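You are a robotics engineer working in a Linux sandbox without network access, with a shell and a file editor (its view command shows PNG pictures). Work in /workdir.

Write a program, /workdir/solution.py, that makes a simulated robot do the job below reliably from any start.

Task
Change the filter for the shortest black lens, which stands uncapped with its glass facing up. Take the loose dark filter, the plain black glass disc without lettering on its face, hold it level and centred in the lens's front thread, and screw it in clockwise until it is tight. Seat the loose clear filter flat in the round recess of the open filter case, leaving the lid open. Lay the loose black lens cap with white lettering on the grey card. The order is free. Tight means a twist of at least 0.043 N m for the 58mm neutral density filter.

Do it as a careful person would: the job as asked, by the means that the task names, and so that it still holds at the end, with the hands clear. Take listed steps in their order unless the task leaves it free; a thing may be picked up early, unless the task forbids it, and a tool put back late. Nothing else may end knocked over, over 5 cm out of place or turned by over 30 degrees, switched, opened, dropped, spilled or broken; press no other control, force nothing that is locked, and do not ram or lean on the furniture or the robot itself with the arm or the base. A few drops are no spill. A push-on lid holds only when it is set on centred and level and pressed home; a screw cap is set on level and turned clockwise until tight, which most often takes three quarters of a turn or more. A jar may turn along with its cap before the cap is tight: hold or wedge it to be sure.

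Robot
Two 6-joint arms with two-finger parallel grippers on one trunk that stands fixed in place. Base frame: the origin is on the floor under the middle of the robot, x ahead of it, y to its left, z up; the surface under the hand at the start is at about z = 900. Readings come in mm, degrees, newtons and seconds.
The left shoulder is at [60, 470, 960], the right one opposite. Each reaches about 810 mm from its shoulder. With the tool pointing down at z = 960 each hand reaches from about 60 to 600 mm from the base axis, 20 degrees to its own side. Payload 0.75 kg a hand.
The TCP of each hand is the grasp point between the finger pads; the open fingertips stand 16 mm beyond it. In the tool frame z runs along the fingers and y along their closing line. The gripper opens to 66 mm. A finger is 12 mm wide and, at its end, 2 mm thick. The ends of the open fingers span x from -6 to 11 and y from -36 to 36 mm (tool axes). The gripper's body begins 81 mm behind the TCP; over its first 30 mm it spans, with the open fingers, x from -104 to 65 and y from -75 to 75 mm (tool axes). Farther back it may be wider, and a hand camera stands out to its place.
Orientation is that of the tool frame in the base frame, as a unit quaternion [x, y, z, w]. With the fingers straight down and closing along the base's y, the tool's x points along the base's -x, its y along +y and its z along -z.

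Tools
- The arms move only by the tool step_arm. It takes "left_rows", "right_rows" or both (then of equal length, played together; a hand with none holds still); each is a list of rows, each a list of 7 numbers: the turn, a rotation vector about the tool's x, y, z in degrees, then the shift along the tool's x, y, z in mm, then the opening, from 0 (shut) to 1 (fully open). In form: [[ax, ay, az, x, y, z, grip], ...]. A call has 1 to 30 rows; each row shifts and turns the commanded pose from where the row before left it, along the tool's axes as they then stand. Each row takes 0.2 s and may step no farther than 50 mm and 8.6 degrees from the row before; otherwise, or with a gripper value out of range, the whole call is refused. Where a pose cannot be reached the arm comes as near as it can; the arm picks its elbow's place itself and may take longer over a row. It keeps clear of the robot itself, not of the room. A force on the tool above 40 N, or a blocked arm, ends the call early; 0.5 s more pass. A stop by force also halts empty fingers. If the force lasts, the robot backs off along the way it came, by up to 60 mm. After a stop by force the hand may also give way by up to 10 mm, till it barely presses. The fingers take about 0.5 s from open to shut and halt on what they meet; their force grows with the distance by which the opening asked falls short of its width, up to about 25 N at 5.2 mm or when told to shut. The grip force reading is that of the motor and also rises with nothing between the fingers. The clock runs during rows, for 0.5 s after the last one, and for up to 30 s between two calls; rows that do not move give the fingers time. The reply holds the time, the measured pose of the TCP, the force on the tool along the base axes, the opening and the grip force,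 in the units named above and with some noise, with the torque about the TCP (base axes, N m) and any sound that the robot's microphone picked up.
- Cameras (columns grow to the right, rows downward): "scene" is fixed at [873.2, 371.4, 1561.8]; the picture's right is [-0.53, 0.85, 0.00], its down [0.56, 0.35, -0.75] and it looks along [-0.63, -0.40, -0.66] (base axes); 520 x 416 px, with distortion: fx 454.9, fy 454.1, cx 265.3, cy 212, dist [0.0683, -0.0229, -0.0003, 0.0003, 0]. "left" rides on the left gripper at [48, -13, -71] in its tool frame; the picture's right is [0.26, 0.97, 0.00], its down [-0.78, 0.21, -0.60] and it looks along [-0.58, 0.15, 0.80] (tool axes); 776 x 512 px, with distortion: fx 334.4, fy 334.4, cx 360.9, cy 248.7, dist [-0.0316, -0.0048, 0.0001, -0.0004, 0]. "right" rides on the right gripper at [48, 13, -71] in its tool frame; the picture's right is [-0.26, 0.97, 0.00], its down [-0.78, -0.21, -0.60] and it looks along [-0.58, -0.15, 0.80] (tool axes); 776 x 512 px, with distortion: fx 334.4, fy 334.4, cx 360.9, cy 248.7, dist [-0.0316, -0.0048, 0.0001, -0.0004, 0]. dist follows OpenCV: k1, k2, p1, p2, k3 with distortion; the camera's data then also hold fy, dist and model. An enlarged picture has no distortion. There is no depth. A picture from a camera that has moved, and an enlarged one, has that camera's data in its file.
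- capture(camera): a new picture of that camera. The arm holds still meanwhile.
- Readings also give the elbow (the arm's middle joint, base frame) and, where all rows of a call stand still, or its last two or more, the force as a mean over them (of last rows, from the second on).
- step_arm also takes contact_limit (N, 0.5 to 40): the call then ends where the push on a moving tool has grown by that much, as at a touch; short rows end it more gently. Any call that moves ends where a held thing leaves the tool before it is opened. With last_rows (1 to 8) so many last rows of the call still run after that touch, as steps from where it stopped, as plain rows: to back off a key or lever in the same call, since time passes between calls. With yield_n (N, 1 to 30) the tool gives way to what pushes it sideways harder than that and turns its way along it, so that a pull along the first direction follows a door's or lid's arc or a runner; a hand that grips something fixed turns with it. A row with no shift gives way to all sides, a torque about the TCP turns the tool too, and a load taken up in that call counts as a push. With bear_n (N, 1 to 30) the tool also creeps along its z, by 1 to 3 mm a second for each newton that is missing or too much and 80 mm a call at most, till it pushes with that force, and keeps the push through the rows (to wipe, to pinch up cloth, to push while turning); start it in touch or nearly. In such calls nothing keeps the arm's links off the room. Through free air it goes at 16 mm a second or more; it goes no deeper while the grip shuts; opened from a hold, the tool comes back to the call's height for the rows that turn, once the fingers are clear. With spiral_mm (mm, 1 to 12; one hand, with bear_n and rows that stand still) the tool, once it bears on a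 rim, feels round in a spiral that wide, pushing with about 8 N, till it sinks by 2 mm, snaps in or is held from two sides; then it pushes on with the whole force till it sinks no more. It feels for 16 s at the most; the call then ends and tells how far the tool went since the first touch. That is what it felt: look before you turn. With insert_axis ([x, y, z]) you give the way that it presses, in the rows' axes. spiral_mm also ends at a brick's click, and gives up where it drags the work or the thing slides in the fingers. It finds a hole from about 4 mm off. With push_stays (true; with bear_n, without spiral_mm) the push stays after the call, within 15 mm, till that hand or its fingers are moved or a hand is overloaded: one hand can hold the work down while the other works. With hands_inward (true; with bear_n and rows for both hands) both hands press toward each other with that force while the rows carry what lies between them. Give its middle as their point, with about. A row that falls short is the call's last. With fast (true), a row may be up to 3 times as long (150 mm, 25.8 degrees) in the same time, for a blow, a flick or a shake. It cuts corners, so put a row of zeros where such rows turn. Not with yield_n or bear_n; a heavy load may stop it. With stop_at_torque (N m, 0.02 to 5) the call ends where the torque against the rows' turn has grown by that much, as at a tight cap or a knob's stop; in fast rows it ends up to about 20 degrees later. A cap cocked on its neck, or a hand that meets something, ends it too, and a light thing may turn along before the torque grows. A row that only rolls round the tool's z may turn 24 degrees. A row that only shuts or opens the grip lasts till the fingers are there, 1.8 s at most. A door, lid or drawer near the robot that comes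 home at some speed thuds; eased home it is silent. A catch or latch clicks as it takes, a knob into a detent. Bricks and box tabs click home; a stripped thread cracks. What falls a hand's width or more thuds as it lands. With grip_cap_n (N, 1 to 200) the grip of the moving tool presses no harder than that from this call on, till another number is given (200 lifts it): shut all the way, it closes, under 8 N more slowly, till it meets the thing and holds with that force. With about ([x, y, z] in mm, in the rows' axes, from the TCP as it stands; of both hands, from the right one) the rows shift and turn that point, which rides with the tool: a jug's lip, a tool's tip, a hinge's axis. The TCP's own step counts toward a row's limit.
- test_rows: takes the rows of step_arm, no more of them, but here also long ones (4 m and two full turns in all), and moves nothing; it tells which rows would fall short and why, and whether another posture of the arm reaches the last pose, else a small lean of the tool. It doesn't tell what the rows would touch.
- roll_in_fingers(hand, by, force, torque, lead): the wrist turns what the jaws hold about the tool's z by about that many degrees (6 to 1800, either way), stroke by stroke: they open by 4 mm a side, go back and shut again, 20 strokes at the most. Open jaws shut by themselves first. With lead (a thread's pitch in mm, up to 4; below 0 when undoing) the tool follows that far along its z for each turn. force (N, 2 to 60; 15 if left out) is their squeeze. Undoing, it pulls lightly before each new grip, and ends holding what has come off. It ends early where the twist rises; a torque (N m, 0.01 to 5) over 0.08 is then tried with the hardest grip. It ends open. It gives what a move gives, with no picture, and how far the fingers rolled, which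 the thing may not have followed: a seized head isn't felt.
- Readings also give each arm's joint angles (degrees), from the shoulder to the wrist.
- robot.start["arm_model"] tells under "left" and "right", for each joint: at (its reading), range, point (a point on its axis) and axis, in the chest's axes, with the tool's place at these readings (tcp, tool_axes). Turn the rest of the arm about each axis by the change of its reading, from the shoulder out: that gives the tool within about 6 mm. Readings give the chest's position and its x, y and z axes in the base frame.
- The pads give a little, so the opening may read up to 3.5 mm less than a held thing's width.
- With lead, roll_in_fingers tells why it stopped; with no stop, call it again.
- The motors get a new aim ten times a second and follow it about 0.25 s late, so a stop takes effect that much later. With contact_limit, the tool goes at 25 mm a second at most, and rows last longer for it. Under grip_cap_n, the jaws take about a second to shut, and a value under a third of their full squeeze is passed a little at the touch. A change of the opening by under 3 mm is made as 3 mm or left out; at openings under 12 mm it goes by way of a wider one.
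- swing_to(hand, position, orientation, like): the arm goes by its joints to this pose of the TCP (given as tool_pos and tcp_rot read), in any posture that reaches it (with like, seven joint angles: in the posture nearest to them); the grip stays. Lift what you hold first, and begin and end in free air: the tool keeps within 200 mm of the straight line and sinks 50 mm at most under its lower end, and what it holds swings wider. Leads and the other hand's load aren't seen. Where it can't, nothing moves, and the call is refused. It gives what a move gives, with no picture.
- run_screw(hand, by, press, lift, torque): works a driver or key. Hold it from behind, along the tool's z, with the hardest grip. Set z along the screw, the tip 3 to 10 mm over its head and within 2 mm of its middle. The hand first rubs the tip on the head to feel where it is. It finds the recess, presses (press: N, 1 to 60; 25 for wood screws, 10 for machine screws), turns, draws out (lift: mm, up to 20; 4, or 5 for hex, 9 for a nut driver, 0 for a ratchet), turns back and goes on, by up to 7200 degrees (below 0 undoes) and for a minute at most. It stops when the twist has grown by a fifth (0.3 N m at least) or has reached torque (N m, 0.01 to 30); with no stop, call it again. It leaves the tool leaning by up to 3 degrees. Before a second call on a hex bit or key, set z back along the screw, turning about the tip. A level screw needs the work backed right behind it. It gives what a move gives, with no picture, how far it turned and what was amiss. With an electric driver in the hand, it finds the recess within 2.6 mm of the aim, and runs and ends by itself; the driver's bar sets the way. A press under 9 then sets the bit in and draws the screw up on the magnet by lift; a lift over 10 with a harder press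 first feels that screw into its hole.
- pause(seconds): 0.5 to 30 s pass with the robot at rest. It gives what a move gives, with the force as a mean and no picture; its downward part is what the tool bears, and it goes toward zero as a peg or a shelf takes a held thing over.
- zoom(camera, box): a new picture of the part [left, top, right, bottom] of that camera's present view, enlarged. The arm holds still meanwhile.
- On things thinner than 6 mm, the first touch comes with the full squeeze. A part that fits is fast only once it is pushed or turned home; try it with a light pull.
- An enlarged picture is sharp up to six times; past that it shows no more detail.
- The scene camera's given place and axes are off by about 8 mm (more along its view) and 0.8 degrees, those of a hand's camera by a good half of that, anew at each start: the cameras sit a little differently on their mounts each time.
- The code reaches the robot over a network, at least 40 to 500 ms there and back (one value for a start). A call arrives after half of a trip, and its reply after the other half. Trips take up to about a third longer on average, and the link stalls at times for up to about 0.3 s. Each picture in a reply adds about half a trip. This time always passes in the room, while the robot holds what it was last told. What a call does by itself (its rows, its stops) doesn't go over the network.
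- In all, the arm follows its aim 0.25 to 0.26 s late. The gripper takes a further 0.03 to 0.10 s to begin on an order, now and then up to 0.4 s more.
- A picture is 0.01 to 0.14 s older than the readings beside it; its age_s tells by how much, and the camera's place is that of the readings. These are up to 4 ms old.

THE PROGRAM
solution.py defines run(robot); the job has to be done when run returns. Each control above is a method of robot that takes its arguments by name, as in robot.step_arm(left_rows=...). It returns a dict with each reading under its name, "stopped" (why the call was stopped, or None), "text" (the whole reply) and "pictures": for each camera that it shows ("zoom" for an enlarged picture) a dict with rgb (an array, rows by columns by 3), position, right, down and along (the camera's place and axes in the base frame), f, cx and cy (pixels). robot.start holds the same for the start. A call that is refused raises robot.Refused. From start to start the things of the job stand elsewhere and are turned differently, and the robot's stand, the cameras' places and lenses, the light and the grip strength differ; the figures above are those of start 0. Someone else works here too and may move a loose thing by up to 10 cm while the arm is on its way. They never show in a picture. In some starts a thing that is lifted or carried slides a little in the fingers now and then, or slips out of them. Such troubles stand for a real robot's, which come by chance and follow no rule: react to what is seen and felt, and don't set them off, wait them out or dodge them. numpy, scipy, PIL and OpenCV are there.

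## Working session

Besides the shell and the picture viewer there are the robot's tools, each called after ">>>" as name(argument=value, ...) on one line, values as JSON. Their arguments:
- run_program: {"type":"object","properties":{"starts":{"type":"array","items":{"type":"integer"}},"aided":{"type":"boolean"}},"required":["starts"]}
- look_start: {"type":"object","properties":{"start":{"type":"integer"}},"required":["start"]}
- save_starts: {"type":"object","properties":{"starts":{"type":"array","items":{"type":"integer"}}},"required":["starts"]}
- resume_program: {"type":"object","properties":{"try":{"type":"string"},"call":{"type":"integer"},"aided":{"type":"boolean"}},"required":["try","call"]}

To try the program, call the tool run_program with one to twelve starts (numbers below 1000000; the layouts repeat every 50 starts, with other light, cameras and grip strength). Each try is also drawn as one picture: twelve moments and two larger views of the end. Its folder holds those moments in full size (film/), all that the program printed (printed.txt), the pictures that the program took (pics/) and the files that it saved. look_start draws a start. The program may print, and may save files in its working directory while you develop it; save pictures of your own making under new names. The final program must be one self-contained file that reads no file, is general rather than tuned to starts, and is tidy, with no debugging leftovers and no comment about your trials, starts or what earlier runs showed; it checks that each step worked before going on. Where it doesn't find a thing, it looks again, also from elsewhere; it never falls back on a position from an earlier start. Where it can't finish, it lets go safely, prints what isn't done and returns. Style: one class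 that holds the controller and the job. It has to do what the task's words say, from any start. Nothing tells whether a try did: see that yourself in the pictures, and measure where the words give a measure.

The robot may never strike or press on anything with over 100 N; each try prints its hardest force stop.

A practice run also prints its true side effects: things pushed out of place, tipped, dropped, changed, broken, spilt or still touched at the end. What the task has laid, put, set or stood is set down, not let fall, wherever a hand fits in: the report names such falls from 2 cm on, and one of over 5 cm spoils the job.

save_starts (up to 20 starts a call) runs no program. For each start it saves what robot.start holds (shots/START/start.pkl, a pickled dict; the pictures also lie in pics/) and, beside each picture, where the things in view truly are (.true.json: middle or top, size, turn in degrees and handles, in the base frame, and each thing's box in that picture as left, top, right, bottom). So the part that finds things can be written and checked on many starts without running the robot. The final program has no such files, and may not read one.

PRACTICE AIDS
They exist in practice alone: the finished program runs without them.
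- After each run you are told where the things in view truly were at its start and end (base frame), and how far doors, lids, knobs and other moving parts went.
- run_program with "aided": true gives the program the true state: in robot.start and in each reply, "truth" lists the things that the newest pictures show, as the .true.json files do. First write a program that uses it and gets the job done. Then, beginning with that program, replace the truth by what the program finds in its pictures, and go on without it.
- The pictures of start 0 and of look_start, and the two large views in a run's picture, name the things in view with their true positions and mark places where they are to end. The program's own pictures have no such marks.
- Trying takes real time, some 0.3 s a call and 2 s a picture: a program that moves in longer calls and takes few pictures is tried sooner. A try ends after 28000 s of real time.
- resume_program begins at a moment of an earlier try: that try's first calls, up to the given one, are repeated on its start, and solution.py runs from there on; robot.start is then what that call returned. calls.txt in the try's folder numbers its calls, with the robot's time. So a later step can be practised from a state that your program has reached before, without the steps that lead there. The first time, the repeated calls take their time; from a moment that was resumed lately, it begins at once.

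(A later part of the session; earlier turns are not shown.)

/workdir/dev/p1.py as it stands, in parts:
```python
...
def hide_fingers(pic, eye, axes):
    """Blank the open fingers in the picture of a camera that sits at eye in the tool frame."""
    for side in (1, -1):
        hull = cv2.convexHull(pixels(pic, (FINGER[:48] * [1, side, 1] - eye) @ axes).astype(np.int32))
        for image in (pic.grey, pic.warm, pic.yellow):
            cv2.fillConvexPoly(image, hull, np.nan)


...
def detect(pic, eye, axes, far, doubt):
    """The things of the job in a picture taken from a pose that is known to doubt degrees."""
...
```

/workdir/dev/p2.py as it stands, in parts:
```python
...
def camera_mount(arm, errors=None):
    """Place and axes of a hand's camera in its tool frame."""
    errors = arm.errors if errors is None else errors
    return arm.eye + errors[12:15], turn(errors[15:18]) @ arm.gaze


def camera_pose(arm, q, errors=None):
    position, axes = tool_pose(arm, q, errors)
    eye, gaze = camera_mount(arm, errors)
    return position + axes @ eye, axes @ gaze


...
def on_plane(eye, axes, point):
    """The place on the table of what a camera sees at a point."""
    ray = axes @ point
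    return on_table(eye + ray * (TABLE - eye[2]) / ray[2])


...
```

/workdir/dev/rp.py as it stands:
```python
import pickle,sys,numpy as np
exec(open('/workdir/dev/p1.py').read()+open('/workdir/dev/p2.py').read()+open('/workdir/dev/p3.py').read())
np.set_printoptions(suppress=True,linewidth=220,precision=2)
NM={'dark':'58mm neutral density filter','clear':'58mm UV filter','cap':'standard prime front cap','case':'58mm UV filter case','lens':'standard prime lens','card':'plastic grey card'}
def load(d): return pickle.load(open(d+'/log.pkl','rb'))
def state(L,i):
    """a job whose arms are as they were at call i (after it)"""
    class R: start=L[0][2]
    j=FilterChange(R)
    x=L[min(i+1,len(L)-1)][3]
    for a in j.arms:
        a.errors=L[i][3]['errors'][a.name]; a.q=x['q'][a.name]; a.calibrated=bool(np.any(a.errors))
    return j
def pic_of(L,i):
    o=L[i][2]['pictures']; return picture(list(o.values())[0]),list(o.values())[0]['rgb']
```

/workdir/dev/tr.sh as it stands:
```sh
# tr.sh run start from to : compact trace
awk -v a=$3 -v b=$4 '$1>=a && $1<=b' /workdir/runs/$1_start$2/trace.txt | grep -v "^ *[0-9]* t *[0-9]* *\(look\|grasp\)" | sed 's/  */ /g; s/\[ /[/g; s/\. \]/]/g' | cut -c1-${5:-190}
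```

>>> run_program(starts=[23,13,14,15,16,17,30,32,33,34], aided=true)

```text
start 23: the program ran to its end; ended at 644 s after 383 calls; force stops 0; side effects: none; picture: runs/036_start23/film.png
truly, at the start (base frame, mm): standard prime lens middle [380.0, -70.0, 936.0], turned -90.0 degrees; 58mm UV filter middle [384.0, 129.0, 903.0], turned -17.0 degrees; 58mm UV filter case top [368.0, 299.0, 903.0], turned 121.0 degrees; standard prime front cap middle [310.0, -169.0, 904.0], turned 36.0 degrees; plastic grey card middle [532.0, 90.0, 901.0], turned 178.0 degrees; standard lens focus ring middle [380.0, -70.0, 949.0], turned to 0.0 degrees (shut 0.0, open 110.0); standard prime rear cap middle [380.0, -70.0, 907.0], turned -90.0 degrees; 58mm UV filter case middle [368.0, 299.0, 904.0], turned 121.0 degrees; 58mm neutral density filter middle [450.0, -170.0, 903.0], turned -90.0 degrees; 58mm UV filter case lid middle [436.0, 339.0, 905.0], turned to 175.0 degrees (shut 0.0, open 175.0); 58mm neutral density filter case lid middle [650.0, -177.0, 922.0], turned to -0.0 degrees (shut 0.0, open 175.0)
truly, at the end (base frame, mm): standard prime lens middle [377.0, -74.0, 936.0], turned -149.0 degrees; 58mm UV filter middle [368.0, 299.0, 907.0], turned 56.0 degrees; 58mm UV filter case top [368.0, 299.0, 903.0], turned 121.0 degrees; standard prime front cap middle [531.0, 91.0, 906.0], turned -9.0 degrees; plastic grey card middle [532.0, 90.0, 901.0], turned 178.0 degrees; 58mm UV filter case middle [368.0, 299.0, 904.0], turned 121.0 degrees; 58mm UV filter case lid middle [436.0, 339.0, 905.0], turned to 175.0 degrees (shut 0.0, open 175.0); 58mm neutral density filter middle [377.0, -74.0, 965.0], turned -30.0 degrees
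truly, parts that move: standard lens focus ring turns from 0 (shut) to 110 (open) degrees: 0 at the start, 0 to 0 on the way, 0 at the end; 58mm UV filter case lid turns from 0 (shut) to 175 (open) degrees: 175 at the start, 175 to 175 on the way, 175 at the end; 58mm neutral density filter case lid turns from 0 (shut) to 175 (open) degrees: -0 at the start, -0 to -0 on the way, -0 at the end; 58mm polarizing filter case lid turns from 0 (shut) to 175 (open) degrees: -0 at the start, -0 to -0 on the way, -0 at the end; 58mm polarizer ring turns from 0 (shut) to 360 (open) degrees: 0 at the start, 0 to 0 on the way, 0 at the end; 82mm UV filter case lid turns from 0 (shut) to 175 (open) degrees: -0 at the start, -0 to -0 on the way, -0 at the end; 77mm polarizing filter case lid turns from 0 (shut) to 175 (open) degrees: -0 at the start, -0 to -0 on the way, -0 at the end; 77mm polarizer ring turns from 0 (shut) to 360 (open) degrees: -0 at the start, -0 to -0 on the way, -0 at the end
Trying to lay the cap on the card: a thing isn't where it was expected
Trying to seat the clear filter in the case: the clear has slid to the ends of the fingers

start 13: the program ran to its end; ended at 774 s after 463 calls; force stops 0; side effects: none; picture: runs/036_start13/film.png
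truly, at the start (base frame, mm): standard prime lens middle [380.0, -20.0, 936.0], turned -90.0 degrees; 58mm UV filter middle [388.0, 173.0, 903.0], turned 67.0 degrees; 58mm UV filter case top [381.0, 304.0, 903.0], turned -108.0 degrees; standard prime front cap middle [386.0, -198.0, 904.0], turned -55.0 degrees; plastic grey card middle [576.0, 122.0, 901.0], turned 109.0 degrees; standard lens focus ring middle [380.0, -20.0, 949.0], turned to 0.0 degrees (shut 0.0, open 110.0); standard prime rear cap middle [380.0, -20.0, 907.0], turned -90.0 degrees; 58mm neutral density filter middle [450.0, -120.0, 903.0], turned -90.0 degrees; 58mm UV filter case lid middle [306.0, 328.0, 905.0], turned to 175.0 degrees (shut 0.0, open 175.0); 58mm UV filter case middle [381.0, 304.0, 904.0], turned -108.0 degrees; 58mm neutral density filter case lid middle [650.0, -127.0, 922.0], turned to -0.0 degrees (shut 0.0, open 175.0); 58mm neutral density filter case middle [652.0, -126.0, 913.0], turned -71.0 degrees
truly, at the end (base frame, mm): standard prime lens middle [363.0, -43.0, 936.0], turned -119.0 degrees; 58mm UV filter middle [381.0, 304.0, 907.0], turned 67.0 degrees; 58mm UV filter case top [381.0, 304.0, 903.0], turned -108.0 degrees; standard prime front cap middle [576.0, 122.0, 906.0], turned -58.0 degrees; plastic grey card middle [576.0, 122.0, 901.0], turned 109.0 degrees; 58mm UV filter case lid middle [306.0, 328.0, 905.0], turned to 175.0 degrees (shut 0.0, open 175.0); 58mm UV filter case middle [381.0, 304.0, 904.0], turned -108.0 degrees
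truly, parts that move: standard lens focus ring turns from 0 (shut) to 110 (open) degrees: 0 at the start, 0 to 0.4 on the way, 0.4 at the end; 58mm UV filter case lid turns from 0 (shut) to 175 (open) degrees: 175 at the start, 175 to 175 on the way, 175 at the end; 58mm neutral density filter case lid turns from 0 (shut) to 175 (open) degrees: -0 at the start, -0 to -0 on the way, -0 at the end; 58mm polarizing filter case lid turns from 0 (shut) to 175 (open) degrees: -0 at the start, -0 to -0 on the way, -0 at the end; 58mm polarizer ring turns from 0 (shut) to 360 (open) degrees: 0 at the start, 0 to 0 on the way, 0 at the end; 77mm polarizing filter case lid turns from 0 (shut) to 175 (open) degrees: -0 at the start, -0 to -0 on the way, -0 at the end; 77mm polarizer ring turns from 0 (shut) to 360 (open) degrees: -0 at the start, -0 to -0 on the way, -0 at the end; standard prime focus switch slides from 0 (shut) to 4 (open) mm: 0 at the start, 0 to 0 on the way, 0 at the end
Trying to lay the cap on the card: a thing isn't where it was expected
Trying to lay the cap on the card: the cap has slipped out
Trying to screw in the dark filter: a thing isn't where it was expected

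start 14: the program ran to its end; ended at 597 s after 298 calls; force stops 0; side effects: none; picture: runs/036_start14/film.png
truly, at the start (base frame, mm): standard prime lens middle [380.0, -70.0, 936.0], turned -90.0 degrees; 58mm UV filter middle [376.0, 163.0, 903.0], turned 23.0 degrees; 58mm UV filter case top [515.0, 309.0, 903.0], turned 44.0 degrees; standard prime front cap middle [331.0, -345.0, 904.0], turned 155.0 degrees; plastic grey card middle [509.0, -28.0, 901.0], turned -161.0 degrees; standard lens focus ring middle [380.0, -70.0, 949.0], turned to 0.0 degrees (shut 0.0, open 110.0); standard prime rear cap middle [380.0, -70.0, 907.0], turned -90.0 degrees; 58mm neutral density filter middle [450.0, -170.0, 903.0], turned -90.0 degrees; 58mm UV filter case middle [515.0, 309.0, 904.0], turned 44.0 degrees; 58mm UV filter case lid middle [570.0, 253.0, 905.0], turned to 175.0 degrees (shut 0.0, open 175.0); 58mm neutral density filter case lid middle [650.0, -177.0, 922.0], turned to -0.0 degrees (shut 0.0, open 175.0); 58mm neutral density filter case middle [652.0, -176.0, 913.0], turned -71.0 degrees
truly, at the end (base frame, mm): standard prime lens middle [379.0, -72.0, 936.0], turned -108.0 degrees; 58mm UV filter middle [515.0, 309.0, 907.0], turned 67.0 degrees; 58mm UV filter case top [515.0, 309.0, 903.0], turned 44.0 degrees; standard prime front cap middle [510.0, -29.0, 906.0], turned 142.0 degrees; plastic grey card middle [510.0, -28.0, 901.0], turned -161.0 degrees; 58mm UV filter case middle [515.0, 309.0, 904.0], turned 44.0 degrees; standard prime focus switch middle [372.0, -109.0, 931.0], slid to 0.0 (shut 0.0, open 4.0); 58mm neutral density filter middle [379.0, -72.0, 965.0], turned 7.0 degrees
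truly, parts that move: standard lens focus ring turns from 0 (shut) to 110 (open) degrees: 0 at the start, 0 to 0 on the way, 0 at the end; 58mm UV filter case lid turns from 0 (shut) to 175 (open) degrees: 175 at the start, 175 to 175 on the way, 175 at the end; 58mm neutral density filter case lid turns from 0 (shut) to 175 (open) degrees: -0 at the start, -0 to -0 on the way, -0 at the end; 58mm polarizing filter case lid turns from 0 (shut) to 175 (open) degrees: -0 at the start, -0 to -0 on the way, -0 at the end; 58mm polarizer ring turns from 0 (shut) to 360 (open) degrees: 0 at the start, 0 to 0 on the way, 0 at the end; 82mm UV filter case lid turns from 0 (shut) to 175 (open) degrees: -0 at the start, -0 to -0 on the way, -0 at the end; standard prime focus switch slides from 0 (shut) to 4 (open) mm: 0 at the start, 0 to 0 on the way, 0 at the end; 77mm polarizing filter case lid turns from 0 (shut) to 175 (open) degrees: -0 at the start, -0 to -0 on the way, -0 at the end
Trying to seat the clear filter in the case: the clear has slid to the ends of the fingers

start 15: the program ran to its end; ended at 598 s after 327 calls; force stops 0; side effects: none; picture: runs/036_start15/film.png
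truly, at the start (base frame, mm): standard prime lens middle [380.0, -120.0, 936.0], turned -90.0 degrees; 58mm UV filter middle [394.0, 91.0, 903.0], turned -65.0 degrees; 58mm UV filter case top [400.0, 251.0, 903.0], turned -83.0 degrees; standard prime front cap middle [326.0, -294.0, 904.0], turned 83.0 degrees; plastic grey card middle [533.0, 85.0, 901.0], turned 57.0 degrees; standard lens focus ring middle [380.0, -120.0, 949.0], turned to 0.0 degrees (shut 0.0, open 110.0); standard prime rear cap middle [380.0, -120.0, 907.0], turned -90.0 degrees; 58mm UV filter case lid middle [322.0, 242.0, 905.0], turned to 175.0 degrees (shut 0.0, open 175.0); 58mm UV filter case middle [400.0, 251.0, 904.0], turned -83.0 degrees; 58mm neutral density filter middle [450.0, -220.0, 903.0], turned -90.0 degrees
truly, at the end (base frame, mm): standard prime lens middle [378.0, -122.0, 936.0], turned -100.0 degrees; 58mm UV filter middle [401.0, 251.0, 907.0], turned -4.0 degrees; 58mm UV filter case top [400.0, 251.0, 903.0], turned -83.0 degrees; standard prime front cap middle [532.0, 87.0, 906.0], turned 153.0 degrees; plastic grey card middle [533.0, 85.0, 901.0], turned 57.0 degrees; 58mm UV filter case lid middle [322.0, 242.0, 905.0], turned to 175.0 degrees (shut 0.0, open 175.0); 58mm UV filter case middle [400.0, 251.0, 904.0], turned -83.0 degrees; standard prime focus switch middle [376.0, -160.0, 931.0], slid to 0.0 (shut 0.0, open 4.0); 58mm neutral density filter middle [378.0, -122.0, 965.0], turned 19.0 degrees; standard lens focus ring middle [378.0, -122.0, 949.0], turned to 0.0 degrees (shut 0.0, open 110.0); standard prime rear cap middle [378.0, -122.0, 907.0], turned -100.0 degrees
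truly, parts that move: standard lens focus ring turns from 0 (shut) to 110 (open) degrees: 0 at the start, 0 to 0 on the way, 0 at the end; 58mm UV filter case lid turns from 0 (shut) to 175 (open) degrees: 175 at the start, 175 to 175 on the way, 175 at the end; 58mm polarizing filter case lid turns from 0 (shut) to 175 (open) degrees: -0 at the start, -0 to -0 on the way, -0 at the end; 58mm polarizer ring turns from 0 (shut) to 360 (open) degrees: 0 at the start, 0 to 0 on the way, 0 at the end; 82mm UV filter case lid turns from 0 (shut) to 175 (open) degrees: -0 at the start, -0 to -0 on the way, -0 at the end; 58mm neutral density filter case lid turns from 0 (shut) to 175 (open) degrees: -0 at the start, -0 to -0 on the way, -0 at the end; 77mm polarizing filter case lid turns from 0 (shut) to 175 (open) degrees: -0 at the start, -0 to -0 on the way, -0 at the end; 77mm polarizer ring turns from 0 (shut) to 360 (open) degrees: -0 at the start, -0 to -0 on the way, -0 at the end
Trying to lay the cap on the card: a thing isn't where it was expected

start 16: the program ran to its end; ended at 597 s after 301 calls; force stops 0; side effects: none; picture: runs/036_start16/film.png
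truly, at the start (base frame, mm): standard prime lens middle [380.0, -20.0, 936.0], turned -90.0 degrees; 58mm UV filter middle [402.0, 174.0, 903.0], turned 39.0 degrees; 58mm UV filter case top [494.0, 301.0, 903.0], turned -169.0 degrees; standard prime front cap middle [346.0, -166.0, 904.0], turned 56.0 degrees; plastic grey card middle [564.0, 137.0, 901.0], turned -51.0 degrees; standard lens focus ring middle [380.0, -20.0, 949.0], turned to 0.0 degrees (shut 0.0, open 110.0); standard prime rear cap middle [380.0, -20.0, 907.0], turned -90.0 degrees; 58mm neutral density filter middle [450.0, -120.0, 903.0], turned -90.0 degrees; 58mm UV filter case middle [494.0, 301.0, 904.0], turned -169.0 degrees; 58mm UV filter case lid middle [479.0, 378.0, 905.0], turned to 175.0 degrees (shut 0.0, open 175.0); 58mm neutral density filter case lid middle [650.0, -127.0, 922.0], turned to -0.0 degrees (shut 0.0, open 175.0); 58mm neutral density filter case middle [652.0, -126.0, 913.0], turned -71.0 degrees
truly, at the end (base frame, mm): standard prime lens middle [360.0, -46.0, 936.0], turned -89.0 degrees; 58mm UV filter middle [494.0, 301.0, 907.0], turned 58.0 degrees; 58mm UV filter case top [494.0, 301.0, 903.0], turned -169.0 degrees; standard prime front cap middle [564.0, 137.0, 906.0], turned 51.0 degrees; plastic grey card middle [564.0, 137.0, 901.0], turned -51.0 degrees; 58mm UV filter case lid middle [479.0, 378.0, 905.0], turned to 175.0 degrees (shut 0.0, open 175.0); 58mm UV filter case middle [494.0, 301.0, 904.0], turned -169.0 degrees
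truly, parts that move: standard lens focus ring turns from 0 (shut) to 110 (open) degrees: 0 at the start, 0 to 0 on the way, 0 at the end; 58mm UV filter case lid turns from 0 (shut) to 175 (open) degrees: 175 at the start, 175 to 175 on the way, 175 at the end; 58mm neutral density filter case lid turns from 0 (shut) to 175 (open) degrees: -0 at the start, -0 to -0 on the way, -0 at the end; 58mm polarizing filter case lid turns from 0 (shut) to 175 (open) degrees: -0 at the start, -0 to -0 on the way, -0 at the end; 58mm polarizer ring turns from 0 (shut) to 360 (open) degrees: 0 at the start, 0 to 0 on the way, 0 at the end; 82mm UV filter case lid turns from 0 (shut) to 175 (open) degrees: -0 at the start, -0 to -0 on the way, -0 at the end; 77mm polarizing filter case lid turns from 0 (shut) to 175 (open) degrees: -0 at the start, -0 to -0 on the way, -0 at the end; 77mm polarizer ring turns from 0 (shut) to 360 (open) degrees: -0 at the start, -0 to -0 on the way, -0 at the end
Trying to lay the cap on the card: a thing isn't where it was expected

start 17: the program ran to its end; ended at 561 s after 298 calls; force stops 0; side effects: none; picture: runs/036_start17/film.png
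truly, at the start (base frame, mm): standard prime lens middle [380.0, -20.0, 936.0], turned -90.0 degrees; 58mm UV filter middle [378.0, 174.0, 903.0], turned -153.0 degrees; 58mm UV filter case top [486.0, 255.0, 903.0], turned -131.0 degrees; standard prime front cap middle [336.0, -186.0, 904.0], turned -16.0 degrees; plastic grey card middle [591.0, 81.0, 901.0], turned -24.0 degrees; standard lens focus ring middle [380.0, -20.0, 949.0], turned to 0.0 degrees (shut 0.0, open 110.0); standard prime rear cap middle [380.0, -20.0, 907.0], turned -90.0 degrees; 58mm neutral density filter middle [450.0, -120.0, 903.0], turned -90.0 degrees; 58mm UV filter case lid middle [426.0, 306.0, 905.0], turned to 175.0 degrees (shut 0.0, open 175.0); 58mm UV filter case middle [486.0, 255.0, 904.0], turned -131.0 degrees; 58mm neutral density filter case lid middle [650.0, -127.0, 922.0], turned to -0.0 degrees (shut 0.0, open 175.0); 58mm neutral density filter case middle [652.0, -126.0, 913.0], turned -71.0 degrees
truly, at the end (base frame, mm): standard prime lens middle [361.0, -50.0, 936.0], turned -130.0 degrees; 58mm UV filter middle [486.0, 256.0, 907.0], turned 13.0 degrees; 58mm UV filter case top [486.0, 255.0, 903.0], turned -131.0 degrees; standard prime front cap middle [589.0, 80.0, 906.0], turned 17.0 degrees; plastic grey card middle [588.0, 78.0, 901.0], turned -24.0 degrees; 58mm UV filter case lid middle [426.0, 306.0, 905.0], turned to 175.0 degrees (shut 0.0, open 175.0); 58mm UV filter case middle [486.0, 255.0, 904.0], turned -131.0 degrees
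truly, parts that move: standard lens focus ring turns from 0 (shut) to 110 (open) degrees: 0 at the start, 0 to 0 on the way, 0 at the end; 58mm UV filter case lid turns from 0 (shut) to 175 (open) degrees: 175 at the start, 175 to 175 on the way, 175 at the end; 58mm neutral density filter case lid turns from 0 (shut) to 175 (open) degrees: -0 at the start, -0 to -0 on the way, -0 at the end; 58mm polarizing filter case lid turns from 0 (shut) to 175 (open) degrees: -0 at the start, -0 to -0 on the way, -0 at the end; 58mm polarizer ring turns from 0 (shut) to 360 (open) degrees: 0 at the start, 0 to 0 on the way, 0 at the end; 82mm UV filter case lid turns from 0 (shut) to 175 (open) degrees: -0 at the start, -0 to -0 on the way, -0 at the end; 77mm polarizing filter case lid turns from 0 (shut) to 175 (open) degrees: -0 at the start, -0 to -0 on the way, -0 at the end; 77mm polarizer ring turns from 0 (shut) to 360 (open) degrees: -0 at the start, -0 to -0 on the way, -0 at the end

start 30: the program ran to its end; ended at 604 s after 353 calls; force stops 0; side effects: none; picture: runs/036_start30/film.png
truly, at the start (base frame, mm): standard prime lens middle [380.0, -20.0, 936.0], turned -90.0 degrees; 58mm UV filter middle [405.0, 209.0, 903.0], turned 15.0 degrees; 58mm UV filter case top [533.0, 285.0, 903.0], turned 134.0 degrees; standard prime front cap middle [338.0, -227.0, 904.0], turned 26.0 degrees; plastic grey card middle [589.0, 105.0, 901.0], turned -78.0 degrees; standard lens focus ring middle [380.0, -20.0, 949.0], turned to 0.0 degrees (shut 0.0, open 110.0); standard prime rear cap middle [380.0, -20.0, 907.0], turned -90.0 degrees; 58mm neutral density filter middle [450.0, -120.0, 903.0], turned -90.0 degrees; 58mm UV filter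 case middle [533.0, 285.0, 904.0], turned 134.0 degrees; 58mm neutral density filter case lid middle [650.0, -127.0, 922.0], turned to -0.0 degrees (shut 0.0, open 175.0); 58mm neutral density filter case middle [652.0, -127.0, 913.0], turned -71.0 degrees; 58mm UV filter case lid middle [589.0, 340.0, 905.0], turned to 175.0 degrees (shut 0.0, open 175.0)
truly, at the end (base frame, mm): standard prime lens middle [362.0, -49.0, 936.0], turned -114.0 degrees; 58mm UV filter middle [532.0, 285.0, 907.0], turned 46.0 degrees; 58mm UV filter case top [533.0, 285.0, 903.0], turned 134.0 degrees; standard prime front cap middle [589.0, 105.0, 906.0], turned -36.0 degrees; plastic grey card middle [589.0, 105.0, 901.0], turned -78.0 degrees; 58mm UV filter case middle [533.0, 285.0, 904.0], turned 134.0 degrees; 58mm UV filter case lid middle [589.0, 340.0, 905.0], turned to 175.0 degrees (shut 0.0, open 175.0)
truly, parts that move: standard lens focus ring turns from 0 (shut) to 110 (open) degrees: 0 at the start, 0 to 0 on the way, 0 at the end; 58mm neutral density filter case lid turns from 0 (shut) to 175 (open) degrees: -0 at the start, -0 to -0 on the way, -0 at the end; 58mm UV filter case lid turns from 0 (shut) to 175 (open) degrees: 175 at the start, 175 to 175 on the way, 175 at the end; 58mm polarizing filter case lid turns from 0 (shut) to 175 (open) degrees: -0 at the start, -0 to -0 on the way, -0 at the end; 58mm polarizer ring turns from 0 (shut) to 360 (open) degrees: 0 at the start, 0 to 0 on the way, 0 at the end; 82mm UV filter case lid turns from 0 (shut) to 175 (open) degrees: -0 at the start, -0 to -0 on the way, -0 at the end; 77mm polarizing filter case lid turns from 0 (shut) to 175 (open) degrees: -0 at the start, -0 to -0 on the way, -0 at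 the end; 77mm polarizer ring turns from 0 (shut) to 360 (open) degrees: -0 at the start, -0 to -0 on the way, -0 at the end
Trying to lay the cap on the card: a thing isn't where it was expected

start 32: the program ran to its end; ended at 627 s after 330 calls; force stops 0; side effects: none; picture: runs/036_start32/film.png
truly, at the start (base frame, mm): standard prime lens middle [380.0, -20.0, 936.0], turned -90.0 degrees; 58mm UV filter middle [387.0, 201.0, 903.0], turned -158.0 degrees; 58mm UV filter case top [359.0, 360.0, 903.0], turned 7.0 degrees; standard prime front cap middle [427.0, -192.0, 904.0], turned 72.0 degrees; plastic grey card middle [580.0, 146.0, 901.0], turned -32.0 degrees; standard lens focus ring middle [380.0, -20.0, 949.0], turned to 0.0 degrees (shut 0.0, open 110.0); 58mm UV filter case lid middle [368.0, 282.0, 905.0], turned to 175.0 degrees (shut 0.0, open 175.0); standard prime rear cap middle [380.0, -20.0, 907.0], turned -90.0 degrees; 58mm UV filter case middle [359.0, 360.0, 904.0], turned 7.0 degrees; 58mm neutral density filter middle [450.0, -120.0, 903.0], turned -90.0 degrees; 58mm neutral density filter case lid middle [650.0, -127.0, 922.0], turned to -0.0 degrees (shut 0.0, open 175.0); 58mm neutral density filter case middle [652.0, -126.0, 913.0], turned -71.0 degrees
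truly, at the end (base frame, mm): standard prime lens middle [364.0, -47.0, 936.0], turned -104.0 degrees; 58mm UV filter middle [359.0, 360.0, 907.0], turned -142.0 degrees; 58mm UV filter case top [359.0, 360.0, 903.0], turned 7.0 degrees; standard prime front cap middle [580.0, 146.0, 906.0], turned 53.0 degrees; plastic grey card middle [580.0, 146.0, 901.0], turned -32.0 degrees; 58mm UV filter case middle [359.0, 360.0, 904.0], turned 7.0 degrees; 58mm UV filter case lid middle [368.0, 282.0, 905.0], turned to 175.0 degrees (shut 0.0, open 175.0)
truly, parts that move: standard lens focus ring turns from 0 (shut) to 110 (open) degrees: 0 at the start, 0 to 0 on the way, 0 at the end; 58mm UV filter case lid turns from 0 (shut) to 175 (open) degrees: 175 at the start, 175 to 175 on the way, 175 at the end; 58mm neutral density filter case lid turns from 0 (shut) to 175 (open) degrees: -0 at the start, -0 to -0 on the way, -0 at the end; 58mm polarizing filter case lid turns from 0 (shut) to 175 (open) degrees: -0 at the start, -0 to -0 on the way, -0 at the end; 58mm polarizer ring turns from 0 (shut) to 360 (open) degrees: 0 at the start, 0 to 0 on the way, 0 at the end; 82mm UV filter case lid turns from 0 (shut) to 175 (open) degrees: -0 at the start, -0 to -0 on the way, -0 at the end; 77mm polarizing filter case lid turns from 0 (shut) to 175 (open) degrees: -0 at the start, -0 to -0 on the way, -0 at the end; 77mm polarizer ring turns from 0 (shut) to 360 (open) degrees: -0 at the start, -0 to -0 on the way, -0 at the end
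Trying to seat the clear filter in the case: a thing isn't where it was expected

start 33: the program ran to its end; ended at 501 s after 304 calls; force stops 0; side effects: none; picture: runs/036_start33/film.png
truly, at the start (base frame, mm): standard prime lens middle [380.0, -170.0, 936.0], turned -90.0 degrees; 58mm UV filter middle [384.0, 45.0, 903.0], turned 12.0 degrees; 58mm UV filter case top [412.0, 237.0, 903.0], turned 167.0 degrees; standard prime front cap middle [326.0, -268.0, 904.0], turned -165.0 degrees; plastic grey card middle [556.0, -128.0, 901.0], turned -143.0 degrees; standard lens focus ring middle [380.0, -170.0, 949.0], turned to 0.0 degrees (shut 0.0, open 110.0); standard prime rear cap middle [380.0, -170.0, 907.0], turned -90.0 degrees; 58mm neutral density filter middle [450.0, -270.0, 903.0], turned -90.0 degrees; 58mm UV filter case lid middle [430.0, 314.0, 905.0], turned to 175.0 degrees (shut 0.0, open 175.0); 58mm UV filter case middle [412.0, 237.0, 904.0], turned 167.0 degrees; 58mm neutral density filter case lid middle [650.0, -277.0, 922.0], turned to -0.0 degrees (shut 0.0, open 175.0); 58mm neutral density filter case middle [652.0, -277.0, 913.0], turned -71.0 degrees; 77mm polarizing filter case lid middle [711.0, -255.0, 923.0], turned to -0.0 degrees (shut 0.0, open 175.0); 77mm polarizer ring middle [711.0, -255.0, 920.0], turned to -0.0 degrees (shut 0.0, open 360.0); 77mm polarizing filter middle [712.0, -255.0, 916.0], turned -56.0 degrees; 77mm polarizing filter case middle [713.0, -255.0, 914.0], turned -71.0 degrees
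truly, at the end (base frame, mm): standard prime lens middle [379.0, -170.0, 936.0], turned -117.0 degrees; 58mm UV filter middle [412.0, 237.0, 907.0], turned 2.0 degrees; 58mm UV filter case top [412.0, 237.0, 903.0], turned 167.0 degrees; standard prime front cap middle [556.0, -128.0, 906.0], turned 130.0 degrees; plastic grey card middle [556.0, -128.0, 901.0], turned -143.0 degrees; 58mm UV filter case lid middle [430.0, 314.0, 905.0], turned to 175.0 degrees (shut 0.0, open 175.0); standard prime focus switch middle [366.0, -206.0, 931.0], slid to 0.0 (shut 0.0, open 4.0); 58mm neutral density filter middle [379.0, -170.0, 965.0], turned 6.0 degrees; 58mm UV filter case middle [412.0, 237.0, 904.0], turned 167.0 degrees; standard lens focus ring middle [379.0, -170.0, 949.0], turned to 0.0 degrees (shut 0.0, open 110.0); standard prime rear cap middle [379.0, -170.0, 907.0], turned -117.0 degrees
truly, parts that move: standard lens focus ring turns from 0 (shut) to 110 (open) degrees: 0 at the start, 0 to 0 on the way, 0 at the end; 58mm UV filter case lid turns from 0 (shut) to 175 (open) degrees: 175 at the start, 175 to 175 on the way, 175 at the end; 58mm neutral density filter case lid turns from 0 (shut) to 175 (open) degrees: -0 at the start, -0 to -0 on the way, -0 at the end; 77mm polarizing filter case lid turns from 0 (shut) to 175 (open) degrees: -0 at the start, -0 to -0 on the way, -0 at the end; 77mm polarizer ring turns from 0 (shut) to 360 (open) degrees: -0 at the start, -0 to -0 on the way, -0 at the end; 58mm polarizing filter case lid turns from 0 (shut) to 175 (open) degrees: -0 at the start, -0 to -0 on the way, -0 at the end; 58mm polarizer ring turns from 0 (shut) to 360 (open) degrees: 0 at the start, 0 to 0 on the way, 0 at the end;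 82mm UV filter case lid turns from 0 (shut) to 175 (open) degrees: -0 at the start, -0 to -0 on the way, -0 at the end
Trying to lay the cap on the card: the cap has slipped out

start 34: the program ran to its end; ended at 648 s after 389 calls; force stops 0; side effects: none; picture: runs/036_start34/film.png
truly, at the start (base frame, mm): standard prime lens middle [380.0, -20.0, 936.0], turned -90.0 degrees; 58mm UV filter middle [372.0, 211.0, 903.0], turned 44.0 degrees; 58mm UV filter case top [473.0, 355.0, 903.0], turned -130.0 degrees; standard prime front cap middle [420.0, -256.0, 904.0], turned 51.0 degrees; plastic grey card middle [528.0, 129.0, 901.0], turned -57.0 degrees; standard lens focus ring middle [380.0, -20.0, 949.0], turned to 0.0 degrees (shut 0.0, open 110.0); standard prime rear cap middle [380.0, -20.0, 907.0], turned -90.0 degrees; 58mm neutral density filter middle [450.0, -120.0, 903.0], turned -90.0 degrees; 58mm UV filter case middle [473.0, 355.0, 904.0], turned -130.0 degrees; 58mm UV filter case lid middle [413.0, 406.0, 905.0], turned to 175.0 degrees (shut 0.0, open 175.0); 58mm neutral density filter case lid middle [650.0, -127.0, 922.0], turned to -0.0 degrees (shut 0.0, open 175.0); 58mm neutral density filter case middle [652.0, -126.0, 913.0], turned -71.0 degrees
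truly, at the end (base frame, mm): standard prime lens middle [359.0, -42.0, 936.0], turned -117.0 degrees; 58mm UV filter middle [474.0, 355.0, 907.0], turned -126.0 degrees; 58mm UV filter case top [473.0, 355.0, 903.0], turned -130.0 degrees; standard prime front cap middle [526.0, 128.0, 906.0], turned 38.0 degrees; plastic grey card middle [528.0, 129.0, 901.0], turned -57.0 degrees; 58mm UV filter case lid middle [413.0, 406.0, 905.0], turned to 175.0 degrees (shut 0.0, open 175.0); 58mm UV filter case middle [473.0, 355.0, 904.0], turned -130.0 degrees
truly, parts that move: standard lens focus ring turns from 0 (shut) to 110 (open) degrees: 0 at the start, 0 to 0 on the way, 0 at the end; 58mm UV filter case lid turns from 0 (shut) to 175 (open) degrees: 175 at the start, 175 to 175 on the way, 175 at the end; 58mm neutral density filter case lid turns from 0 (shut) to 175 (open) degrees: -0 at the start, -0 to -0 on the way, -0 at the end; 58mm polarizing filter case lid turns from 0 (shut) to 175 (open) degrees: -0 at the start, -0 to -0 on the way, -0 at the end; 58mm polarizer ring turns from 0 (shut) to 360 (open) degrees: 0 at the start, 0 to 0 on the way, 0 at the end; 82mm UV filter case lid turns from 0 (shut) to 175 (open) degrees: -0 at the start, -0 to -0 on the way, -0 at the end; 77mm polarizing filter case lid turns from 0 (shut) to 175 (open) degrees: -0 at the start, -0 to -0 on the way, -0 at the end; 77mm polarizer ring turns from 0 (shut) to 360 (open) degrees: -0 at the start, -0 to -0 on the way, -0 at the end
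Trying to seat the clear filter in the case: the clear has slipped out
Trying to screw in the dark filter: the dark has slipped out
Trying to screw in the dark filter: the dark has slid to the ends of the fingers
```

```bash
cd /workdir
cat > dev/brief.sh <<'E'
# brief.sh run starts... : setbacks + end state
r=$1; shift
for s in "$@"; do echo "== $s"; grep -h "!!" /workdir/runs/${r}_start$s/trace.txt | awk '{ if ($1!=p) print; p=$1 }' | sed 's/  */ /g; s/\[ /[/g' | cut -c1-190
grep -h "inspect_case\|inspect_dark\|tighten\|run_in\|take_off" /workdir/runs/${r}_start$s/trace.txt | sed 's/.*\(inspect_case\|inspect_dark\|tighten\|run_in\|take_off\).*->/\1/; s/  */ /g; s/\[ /[/g; s/inspect_//; s/\(\.[0-9]\)[0-9]*/\1/g' | tr '\n' ';'; echo
grep -B4 "tighten" /workdir/runs/${r}_start$s/trace.txt | grep roll | sed 's/.*tw \([-0-9.]*\).*/\1/' | tr '\n' ' '
python3 - <<F
import pickle
L=pickle.load(open('/workdir/runs/${r}_start$s/log.pkl','rb')); t=L[-1][3]['truth']
print({n:(t[n]['tilt'],t[n]['foot_top_z']) for n in ('clear','cap','dark','lens') if n in t})
F
done
E
sh dev/brief.sh 036 23 13 14 15 16 17 30 32 33 34
```

```text
== 23
 95 t 160 measure right cap [305.2 -167. 900. ] [1] -> !! a thing isn't where it was expected 
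198 t 329 pick left clear 0 [21] -> !! the clear has slid to the ends of the fingers 
case [1. -0.1 -0. ] [0.9 -0.2 0. ] ;case [0.1 -0.2 0. ] [0.1 0. 0. ] ;run_in 329.7;dark [0. -0.1 -1.3] ;run_in 659.3;dark [0.1 -0.1 -1.7] ;tighten True 778.2;dark [-0. -0.1 -1.9] ;
0.172 0.150 0.174 {'clear': (0, [903.0, 910.0]), 'cap': (0, [902.0, 910.0]), 'dark': (0, [962.0, 969.0]), 'lens': (0, [908.0, 963.0])}
== 13
106 t 177 measure right cap [395.8 -215.4 900. ] [1] -> !! a thing isn't where it was expected 
127 t 221 pick right cap 0 [14] -> !! the cap has slipped out 
328 t 542 measure left lens [391. -20.9 899.9] [1] -> !! a thing isn't where it was expected dark[382, -24]/45/12/975 lens[380, -20]/-90/0/908
334 t 557 carry left [281.1 44.2 912.2] [1] -> !! the dark has slipped out tip [281.8 43.4 948.1] tilt [0.3 0. ] q5 -5 gap 10.9 Fz 4.2 tw 0.006
case [-0.2 0.2 0. ] [-0.2 0.3 0. ] ;dark [0.3 0. -1.7] ;run_in 329.1;dark [0.1 -0.1 -1.5] ;run_in 658.7;dark [-0. -0. -2.5] ;tighten True 757.6;dark [-0. 0. -2.4] ;
0.149 0.155 0.169 {'clear': (0, [903.0, 910.0]), 'cap': (0, [902.0, 910.0]), 'dark': (0, [962.0, 969.0]), 'lens': (0, [908.0, 963.0])}
== 14
152 t 292 pick left clear 0 [21] -> !! the clear has slid to the ends of the fingers 
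case [0.5 -0.4 -0. ] [0.5 -0.1 0. ] ;run_in 329.4;dark [0.1 -0. -1.1] ;run_in 659.0;dark [-0.1 -0. -1.6] ;tighten True 737.6;dark [0. -0. -2.] ;
0.113 0.177 0.200 {'clear': (0, [903.0, 910.0]), 'cap': (0, [902.0, 910.0]), 'dark': (0, [962.0, 969.0]), 'lens': (0, [908.0, 963.0])}
== 15
102 t 184 measure right cap [328.2 -293. 900. ] [1] -> !! a thing isn't where it was expected 
case [0.5 -0.3 -0. ] [0.5 -0. 0. ] ;run_in 329.4;dark [0.1 -0.1 -1.1] ;run_in 658.9;dark [0.1 -0. -1.5] ;tighten True 727.9;dark [-0. -0. -1.8] ;
0.120 0.140 0.190 {'clear': (0, [903.0, 910.0]), 'cap': (0, [902.0, 910.0]), 'dark': (0, [962.0, 969.0]), 'lens': (0, [908.0, 963.0])}
== 16
122 t 244 measure left cap [269.8 30.9 900. ] [1] -> !! a thing isn't where it was expected 
case [-0.1 -0.3 0. ] [-0.1 -0.2 -0. ] ;dark [0.4 -0. -1.4] ;run_in 329.5;dark [0.2 0. -0.9] ;run_in 659.2;dark [0.2 -0.1 -1.5] ;tighten True 718.6;dark [0. 0. -1.9] ;
0.133 0.181 0.149 {'clear': (0, [903.0, 910.0]), 'cap': (0, [902.0, 910.0]), 'dark': (0, [962.0, 969.0]), 'lens': (0, [908.0, 963.0])}
== 17
case [-0.1 0.7 0. ] [0. 0.7 0. ] ;dark [-0.2 -0.2 -1.9] ;run_in 329.5;dark [0.1 -0.1 -1.1] ;run_in 659.1;dark [0. 0.1 -1.7] ;tighten True 758.6;dark [0. 0. -2.1] ;
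0.111 0.234 0.174 {'clear': (0, [903.0, 910.0]), 'cap': (0, [902.0, 910.0]), 'dark': (0, [962.0, 969.0]), 'lens': (0, [908.0, 963.0])}
== 30
 93 t 163 measure right cap [324.8 -219.8 900. ] [1] -> !! a thing isn't where it was expected 
case [1. -0.4 -0. ] [1. -0.6 0. ] ;case [-0.3 0.4 0. ] [-0.3 0.6 -0. ] ;dark [0.2 0. -1.5] ;run_in 329.3;dark [0. -0. -1.3] ;run_in 658.9;dark [0. -0. -1.6] ;tighten True 758.0;dark [0.1 -0. -2. ] ;
0.113 0.156 0.217 {'clear': (0, [903.0, 910.0]), 'cap': (0, [902.0, 910.0]), 'dark': (0, [962.0, 969.0]), 'lens': (0, [908.0, 963.0])}
== 32
164 t 307 measure left clear [384.4 205.7 900. ] [1] -> !! a thing isn't where it was expected 
case [-0.1 -0.1 0. ] [-0.1 0.2 -0. ] ;dark [0.1 -0. -0.4] ;run_in 329.5;dark [0. -0.1 -0.8] ;run_in 658.9;dark [0.1 -0.1 -1.2] ;tighten True 747.7;dark [0. 0.1 -1.6] ;
0.114 0.112 0.142 {'clear': (0, [903.0, 910.0]), 'cap': (0, [902.0, 910.0]), 'dark': (0, [962.0, 969.0]), 'lens': (0, [908.0, 963.0])}
== 33
107 t 178 set_down right [559.7 -140.1 902. ] [1] -> !! the cap has slipped out 
case [0.3 0.2 0. ] [0.4 0.5 -0. ] ;run_in 329.6;dark [0. -0. -0.9] ;run_in 659.1;dark [0.2 -0.1 -1.5] ;tighten True 747.9;dark [-0.1 0. -2.1] ;
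0.128 0.199 0.141 {'clear': (0, [903.0, 910.0]), 'cap': (0, [902.0, 910.0]), 'dark': (0, [962.0, 969.0]), 'lens': (0, [908.0, 963.0])}
== 34
168 t 278 seat_clear [23] -> !! the clear has slipped out 
246 t 400 pick right dark 0 [21] -> !! the dark has slipped out 
281 t 453 pick right dark 0 [21] -> !! the dark has slid to the ends of the fingers 
case [0.7 -0.3 -0. ] [0.7 -0.1 0. ] ;dark [0. -0.1 -1.6] ;run_in 329.6;dark [0.3 -0.1 -0.9] ;run_in 659.1;dark [0.1 0.1 -1.6] ;tighten True 738.3;dark [-0.1 -0. -1.6] ;
0.141 0.127 0.169 {'clear': (0, [903.0, 910.0]), 'cap': (0, [902.0, 910.0]), 'dark': (0, [962.0, 969.0]), 'lens': (0, [908.0, 963.0])}
```

```bash
cd /workdir; grep -n "seat_clear" runs/036_start13/trace.txt | tail -1; sh dev/tr.sh 036 13 255 400 190 | grep -v "carry\|release\|check_hold"
```

```text
100:258 t 422 seat_clear [40] ->  
255 t 415 measure left case [392.3 303.9 900] [1] -> fit [392.49 304.92 899.72] up [0.07 -0.23] sh 0.88 clear[381, 304]/67/0/903 case[381, 304]/-108/0/900
258 t 422 measure left case [392.3 303.9 900] [1] -> fit [392.68 304.53 899.65] up [0.15 0.04] sh 0.90 clear[381, 304]/67/0/903 case[381, 304]/-108/0/900
258 t 422 inspect_case left [392.3 303.9 900] [8] -> [-0.2 0.2 0] [-0.2 0.3 0] 
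258 t 422 seat_clear [40] -> 
261 t 427 locate left lens [3] -> [391.1 -20.8 900] 
265 t 436 measure left lens [391.1 -20.8 900] [1] -> fit [391. -20.94 899.95] up [-0.33 0.01] sh 0.85 lens[380, -20]/-90/0/908
265 t 436 bare_spot dark right 0 right 4 right 8 left 0 [0] -> [290. 30. 900.] right 0 
273 t 454 locate right dark [8] -> [462.6 -139.8 900] 
278 t 460 measure right dark [462.6 -139.8 900] [1] -> fit [462.74 -139.64 900.21] up [0.14 -0.19] sh 0.98 dark[450, -120]/-90/0/900
285 t 470 shut right [1] -> tip [463.1 -139.6 903.7] tilt [0.1 0.1] q5 2 gap 59.2 Fz 1.0 tw 0.011
288 t 472 measure right dark [463.3 -138.8 925.8] [1] -> fit [463.27 -139.12 925.92] up [-0.34 -0.71] sh 0.97 dark[451, -119]/-90/0/925
290 t 476 pick right dark 0 [25] -> 
299 t 493 set_down right [290. 30. 900.] [9] -> 
305 t 509 locate left dark [6] -> [282. 43. 900.] 
310 t 515 measure left dark [282. 43. 900.] [1] -> fit [281.1 44.23 900.16] up [-0.54 0.14] sh 0.97 dark[271, 44]/-124/0/900
317 t 524 shut left [1] -> tip [281.3 43.7 903.5] tilt [-0. -0.1] q5 -5 gap 58.8 Fz 0.1 tw 0.027
320 t 526 measure left dark [281.3 43.5 928.7] [1] -> fit [281. 43.75 928.7 ] up [-0.89 0.74] sh 0.91 dark[271, 43]/-124/0/928
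322 t 530 pick left dark 0 [23] -> 
322 t 530 fetch dark left 0 [57] -> left 0 
328 t 542 measure left lens [391. -20.9 899.9] [1] -> !! a thing isn't where it was expected dark[382, -24]/45/12/975 lens[380, -20]/-90/0/908
328 t 542 set_on_lens left [4] -> !! a thing isn't where it was expected 
328 t 542 screw_in_dark [70] -> !! a thing isn't where it was expected 
334 t 557 set_down left [281.1 44.2 900.2] [6] -> !! the dark has slipped out 
342 t 565 locate left dark [3] -> [279.7 46.7 900] 
347 t 580 locate right lens [5] -> [397. -37.4 900] 
351 t 589 measure right lens [397. -37.4 899.9] [1] -> fit [396.61 -37.56 901.22] up [0.18 0.14] sh 0.93 lens[380, -20]/-90/0/908
357 t 600 locate right dark [6] -> [288. 34.5 900] 
362 t 609 measure right dark [288. 34.5 900] [1] -> fit [287.6 34.37 900.19] up [-0.6 -0.13] sh 0.89 dark[269, 48]/-135/0/900
377 t 624 shut right [1] -> tip [287.5 34.5 903.4] tilt [-0.1 0.1] q5 62 gap 58.5 Fz 0.4 tw -0.019
380 t 627 measure right dark [287.7 34.5 926.3] [1] -> fit [287.39 34.68 926.86] up [-1.65 -0.68] sh 0.84 dark[268, 48]/-135/1/926
382 t 630 pick right dark 0 [31] -> 
382 t 630 fetch dark right 0 [31] -> right 0 
388 t 643 measure right lens [396.6 -37.6 901.2] [1] -> fit [396.45 -37.65 901.21] up [-0. -0.] sh 0.54 dark[380, -19]/79/2/977 lens[380, -20]/-90/0/908
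388 t 643 measure right dark [396.9 -36.6 981.6] [0] -> fit [396.17 -36.91 977.44] up [0.51 -3.52] sh 0.66 dark[380, -19]/79/2/977 lens[380, -20]/-90/0/908
398 t 660 roll right 330 11.5 [1] -> 329.2 tip [396.1 -37.8 967.4] tilt [-0.6 -0.6] q5 164 gap 56.4 Fz 11.5 tw 0.015 lens[380, -21]/-91/0/908 dark[379, -21]/109/0/962
400 t 660 measure right lens [396.4 -37.7 901.2] [1] -> fit [396.3 -37.8 901.21] up [0. 0.] sh 0.47 dark[380, -21]/109/0/962 lens[380, -21]/-91/0/908
400 t 660 inspect_dark right [1] -> [0.3 0. -1.7] 
```

```bash
cd /workdir; cat > dev/l1.py <<'E'
exec(open('/workdir/dev/rp.py').read())
d=sys.argv[1]; L=load(d); name=sys.argv[2]
for l in open(d+'/trace.txt'):
    w=l.split()
    if ' look ' in l and name in l.split('->')[1]:
        i=int(w[0]); j=state(L,i); arm=[a for a in j.arms if a.name in l][0]; pic,_=pic_of(L,i); hide_fingers(pic,*camera_mount(arm)); eye,ax=camera_pose(arm,arm.q)
        f=detect(pic,eye,ax,450,1 if arm.calibrated else 4).get(name)
        if f: print(i,arm.name,arm.calibrated,eye.round(),on_plane(eye,ax,f.centre).round(),(eye+ax@f.centre).round(),'%.2f'%f.share,L[i][3]['truth'][name]['centre'])
E
python3 dev/l1.py runs/036_start13 lens
```

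```text
70 right False [ 339. -119. 1157.] [363.  -7. 900.] [362. -10. 906.] 0.74 [380.0, -20.0, 936.0]
78 right False [ 383. -265. 1091.] [387.  10. 900.] [386. -12. 915.] 0.96 [380.0, -20.0, 936.0]
261 left True [ 331.   68. 1088.] [391. -21. 900.] [391. -21. 901.] 0.82 [380.0, -20.0, 936.0]
305 left True [ 244.   87. 1087.] [393. -24. 900.] [393. -24. 900.] 0.88 [380.0, -20.0, 936.0]
342 left True [ 237.   99. 1086.] [393. -24. 900.] [392. -24. 900.] 0.92 [380.0, -20.0, 936.0]
347 right True [ 335.  -82. 1096.] [397. -37. 900.] [396. -38. 904.] 0.86 [380.0, -20.0, 936.0]
```

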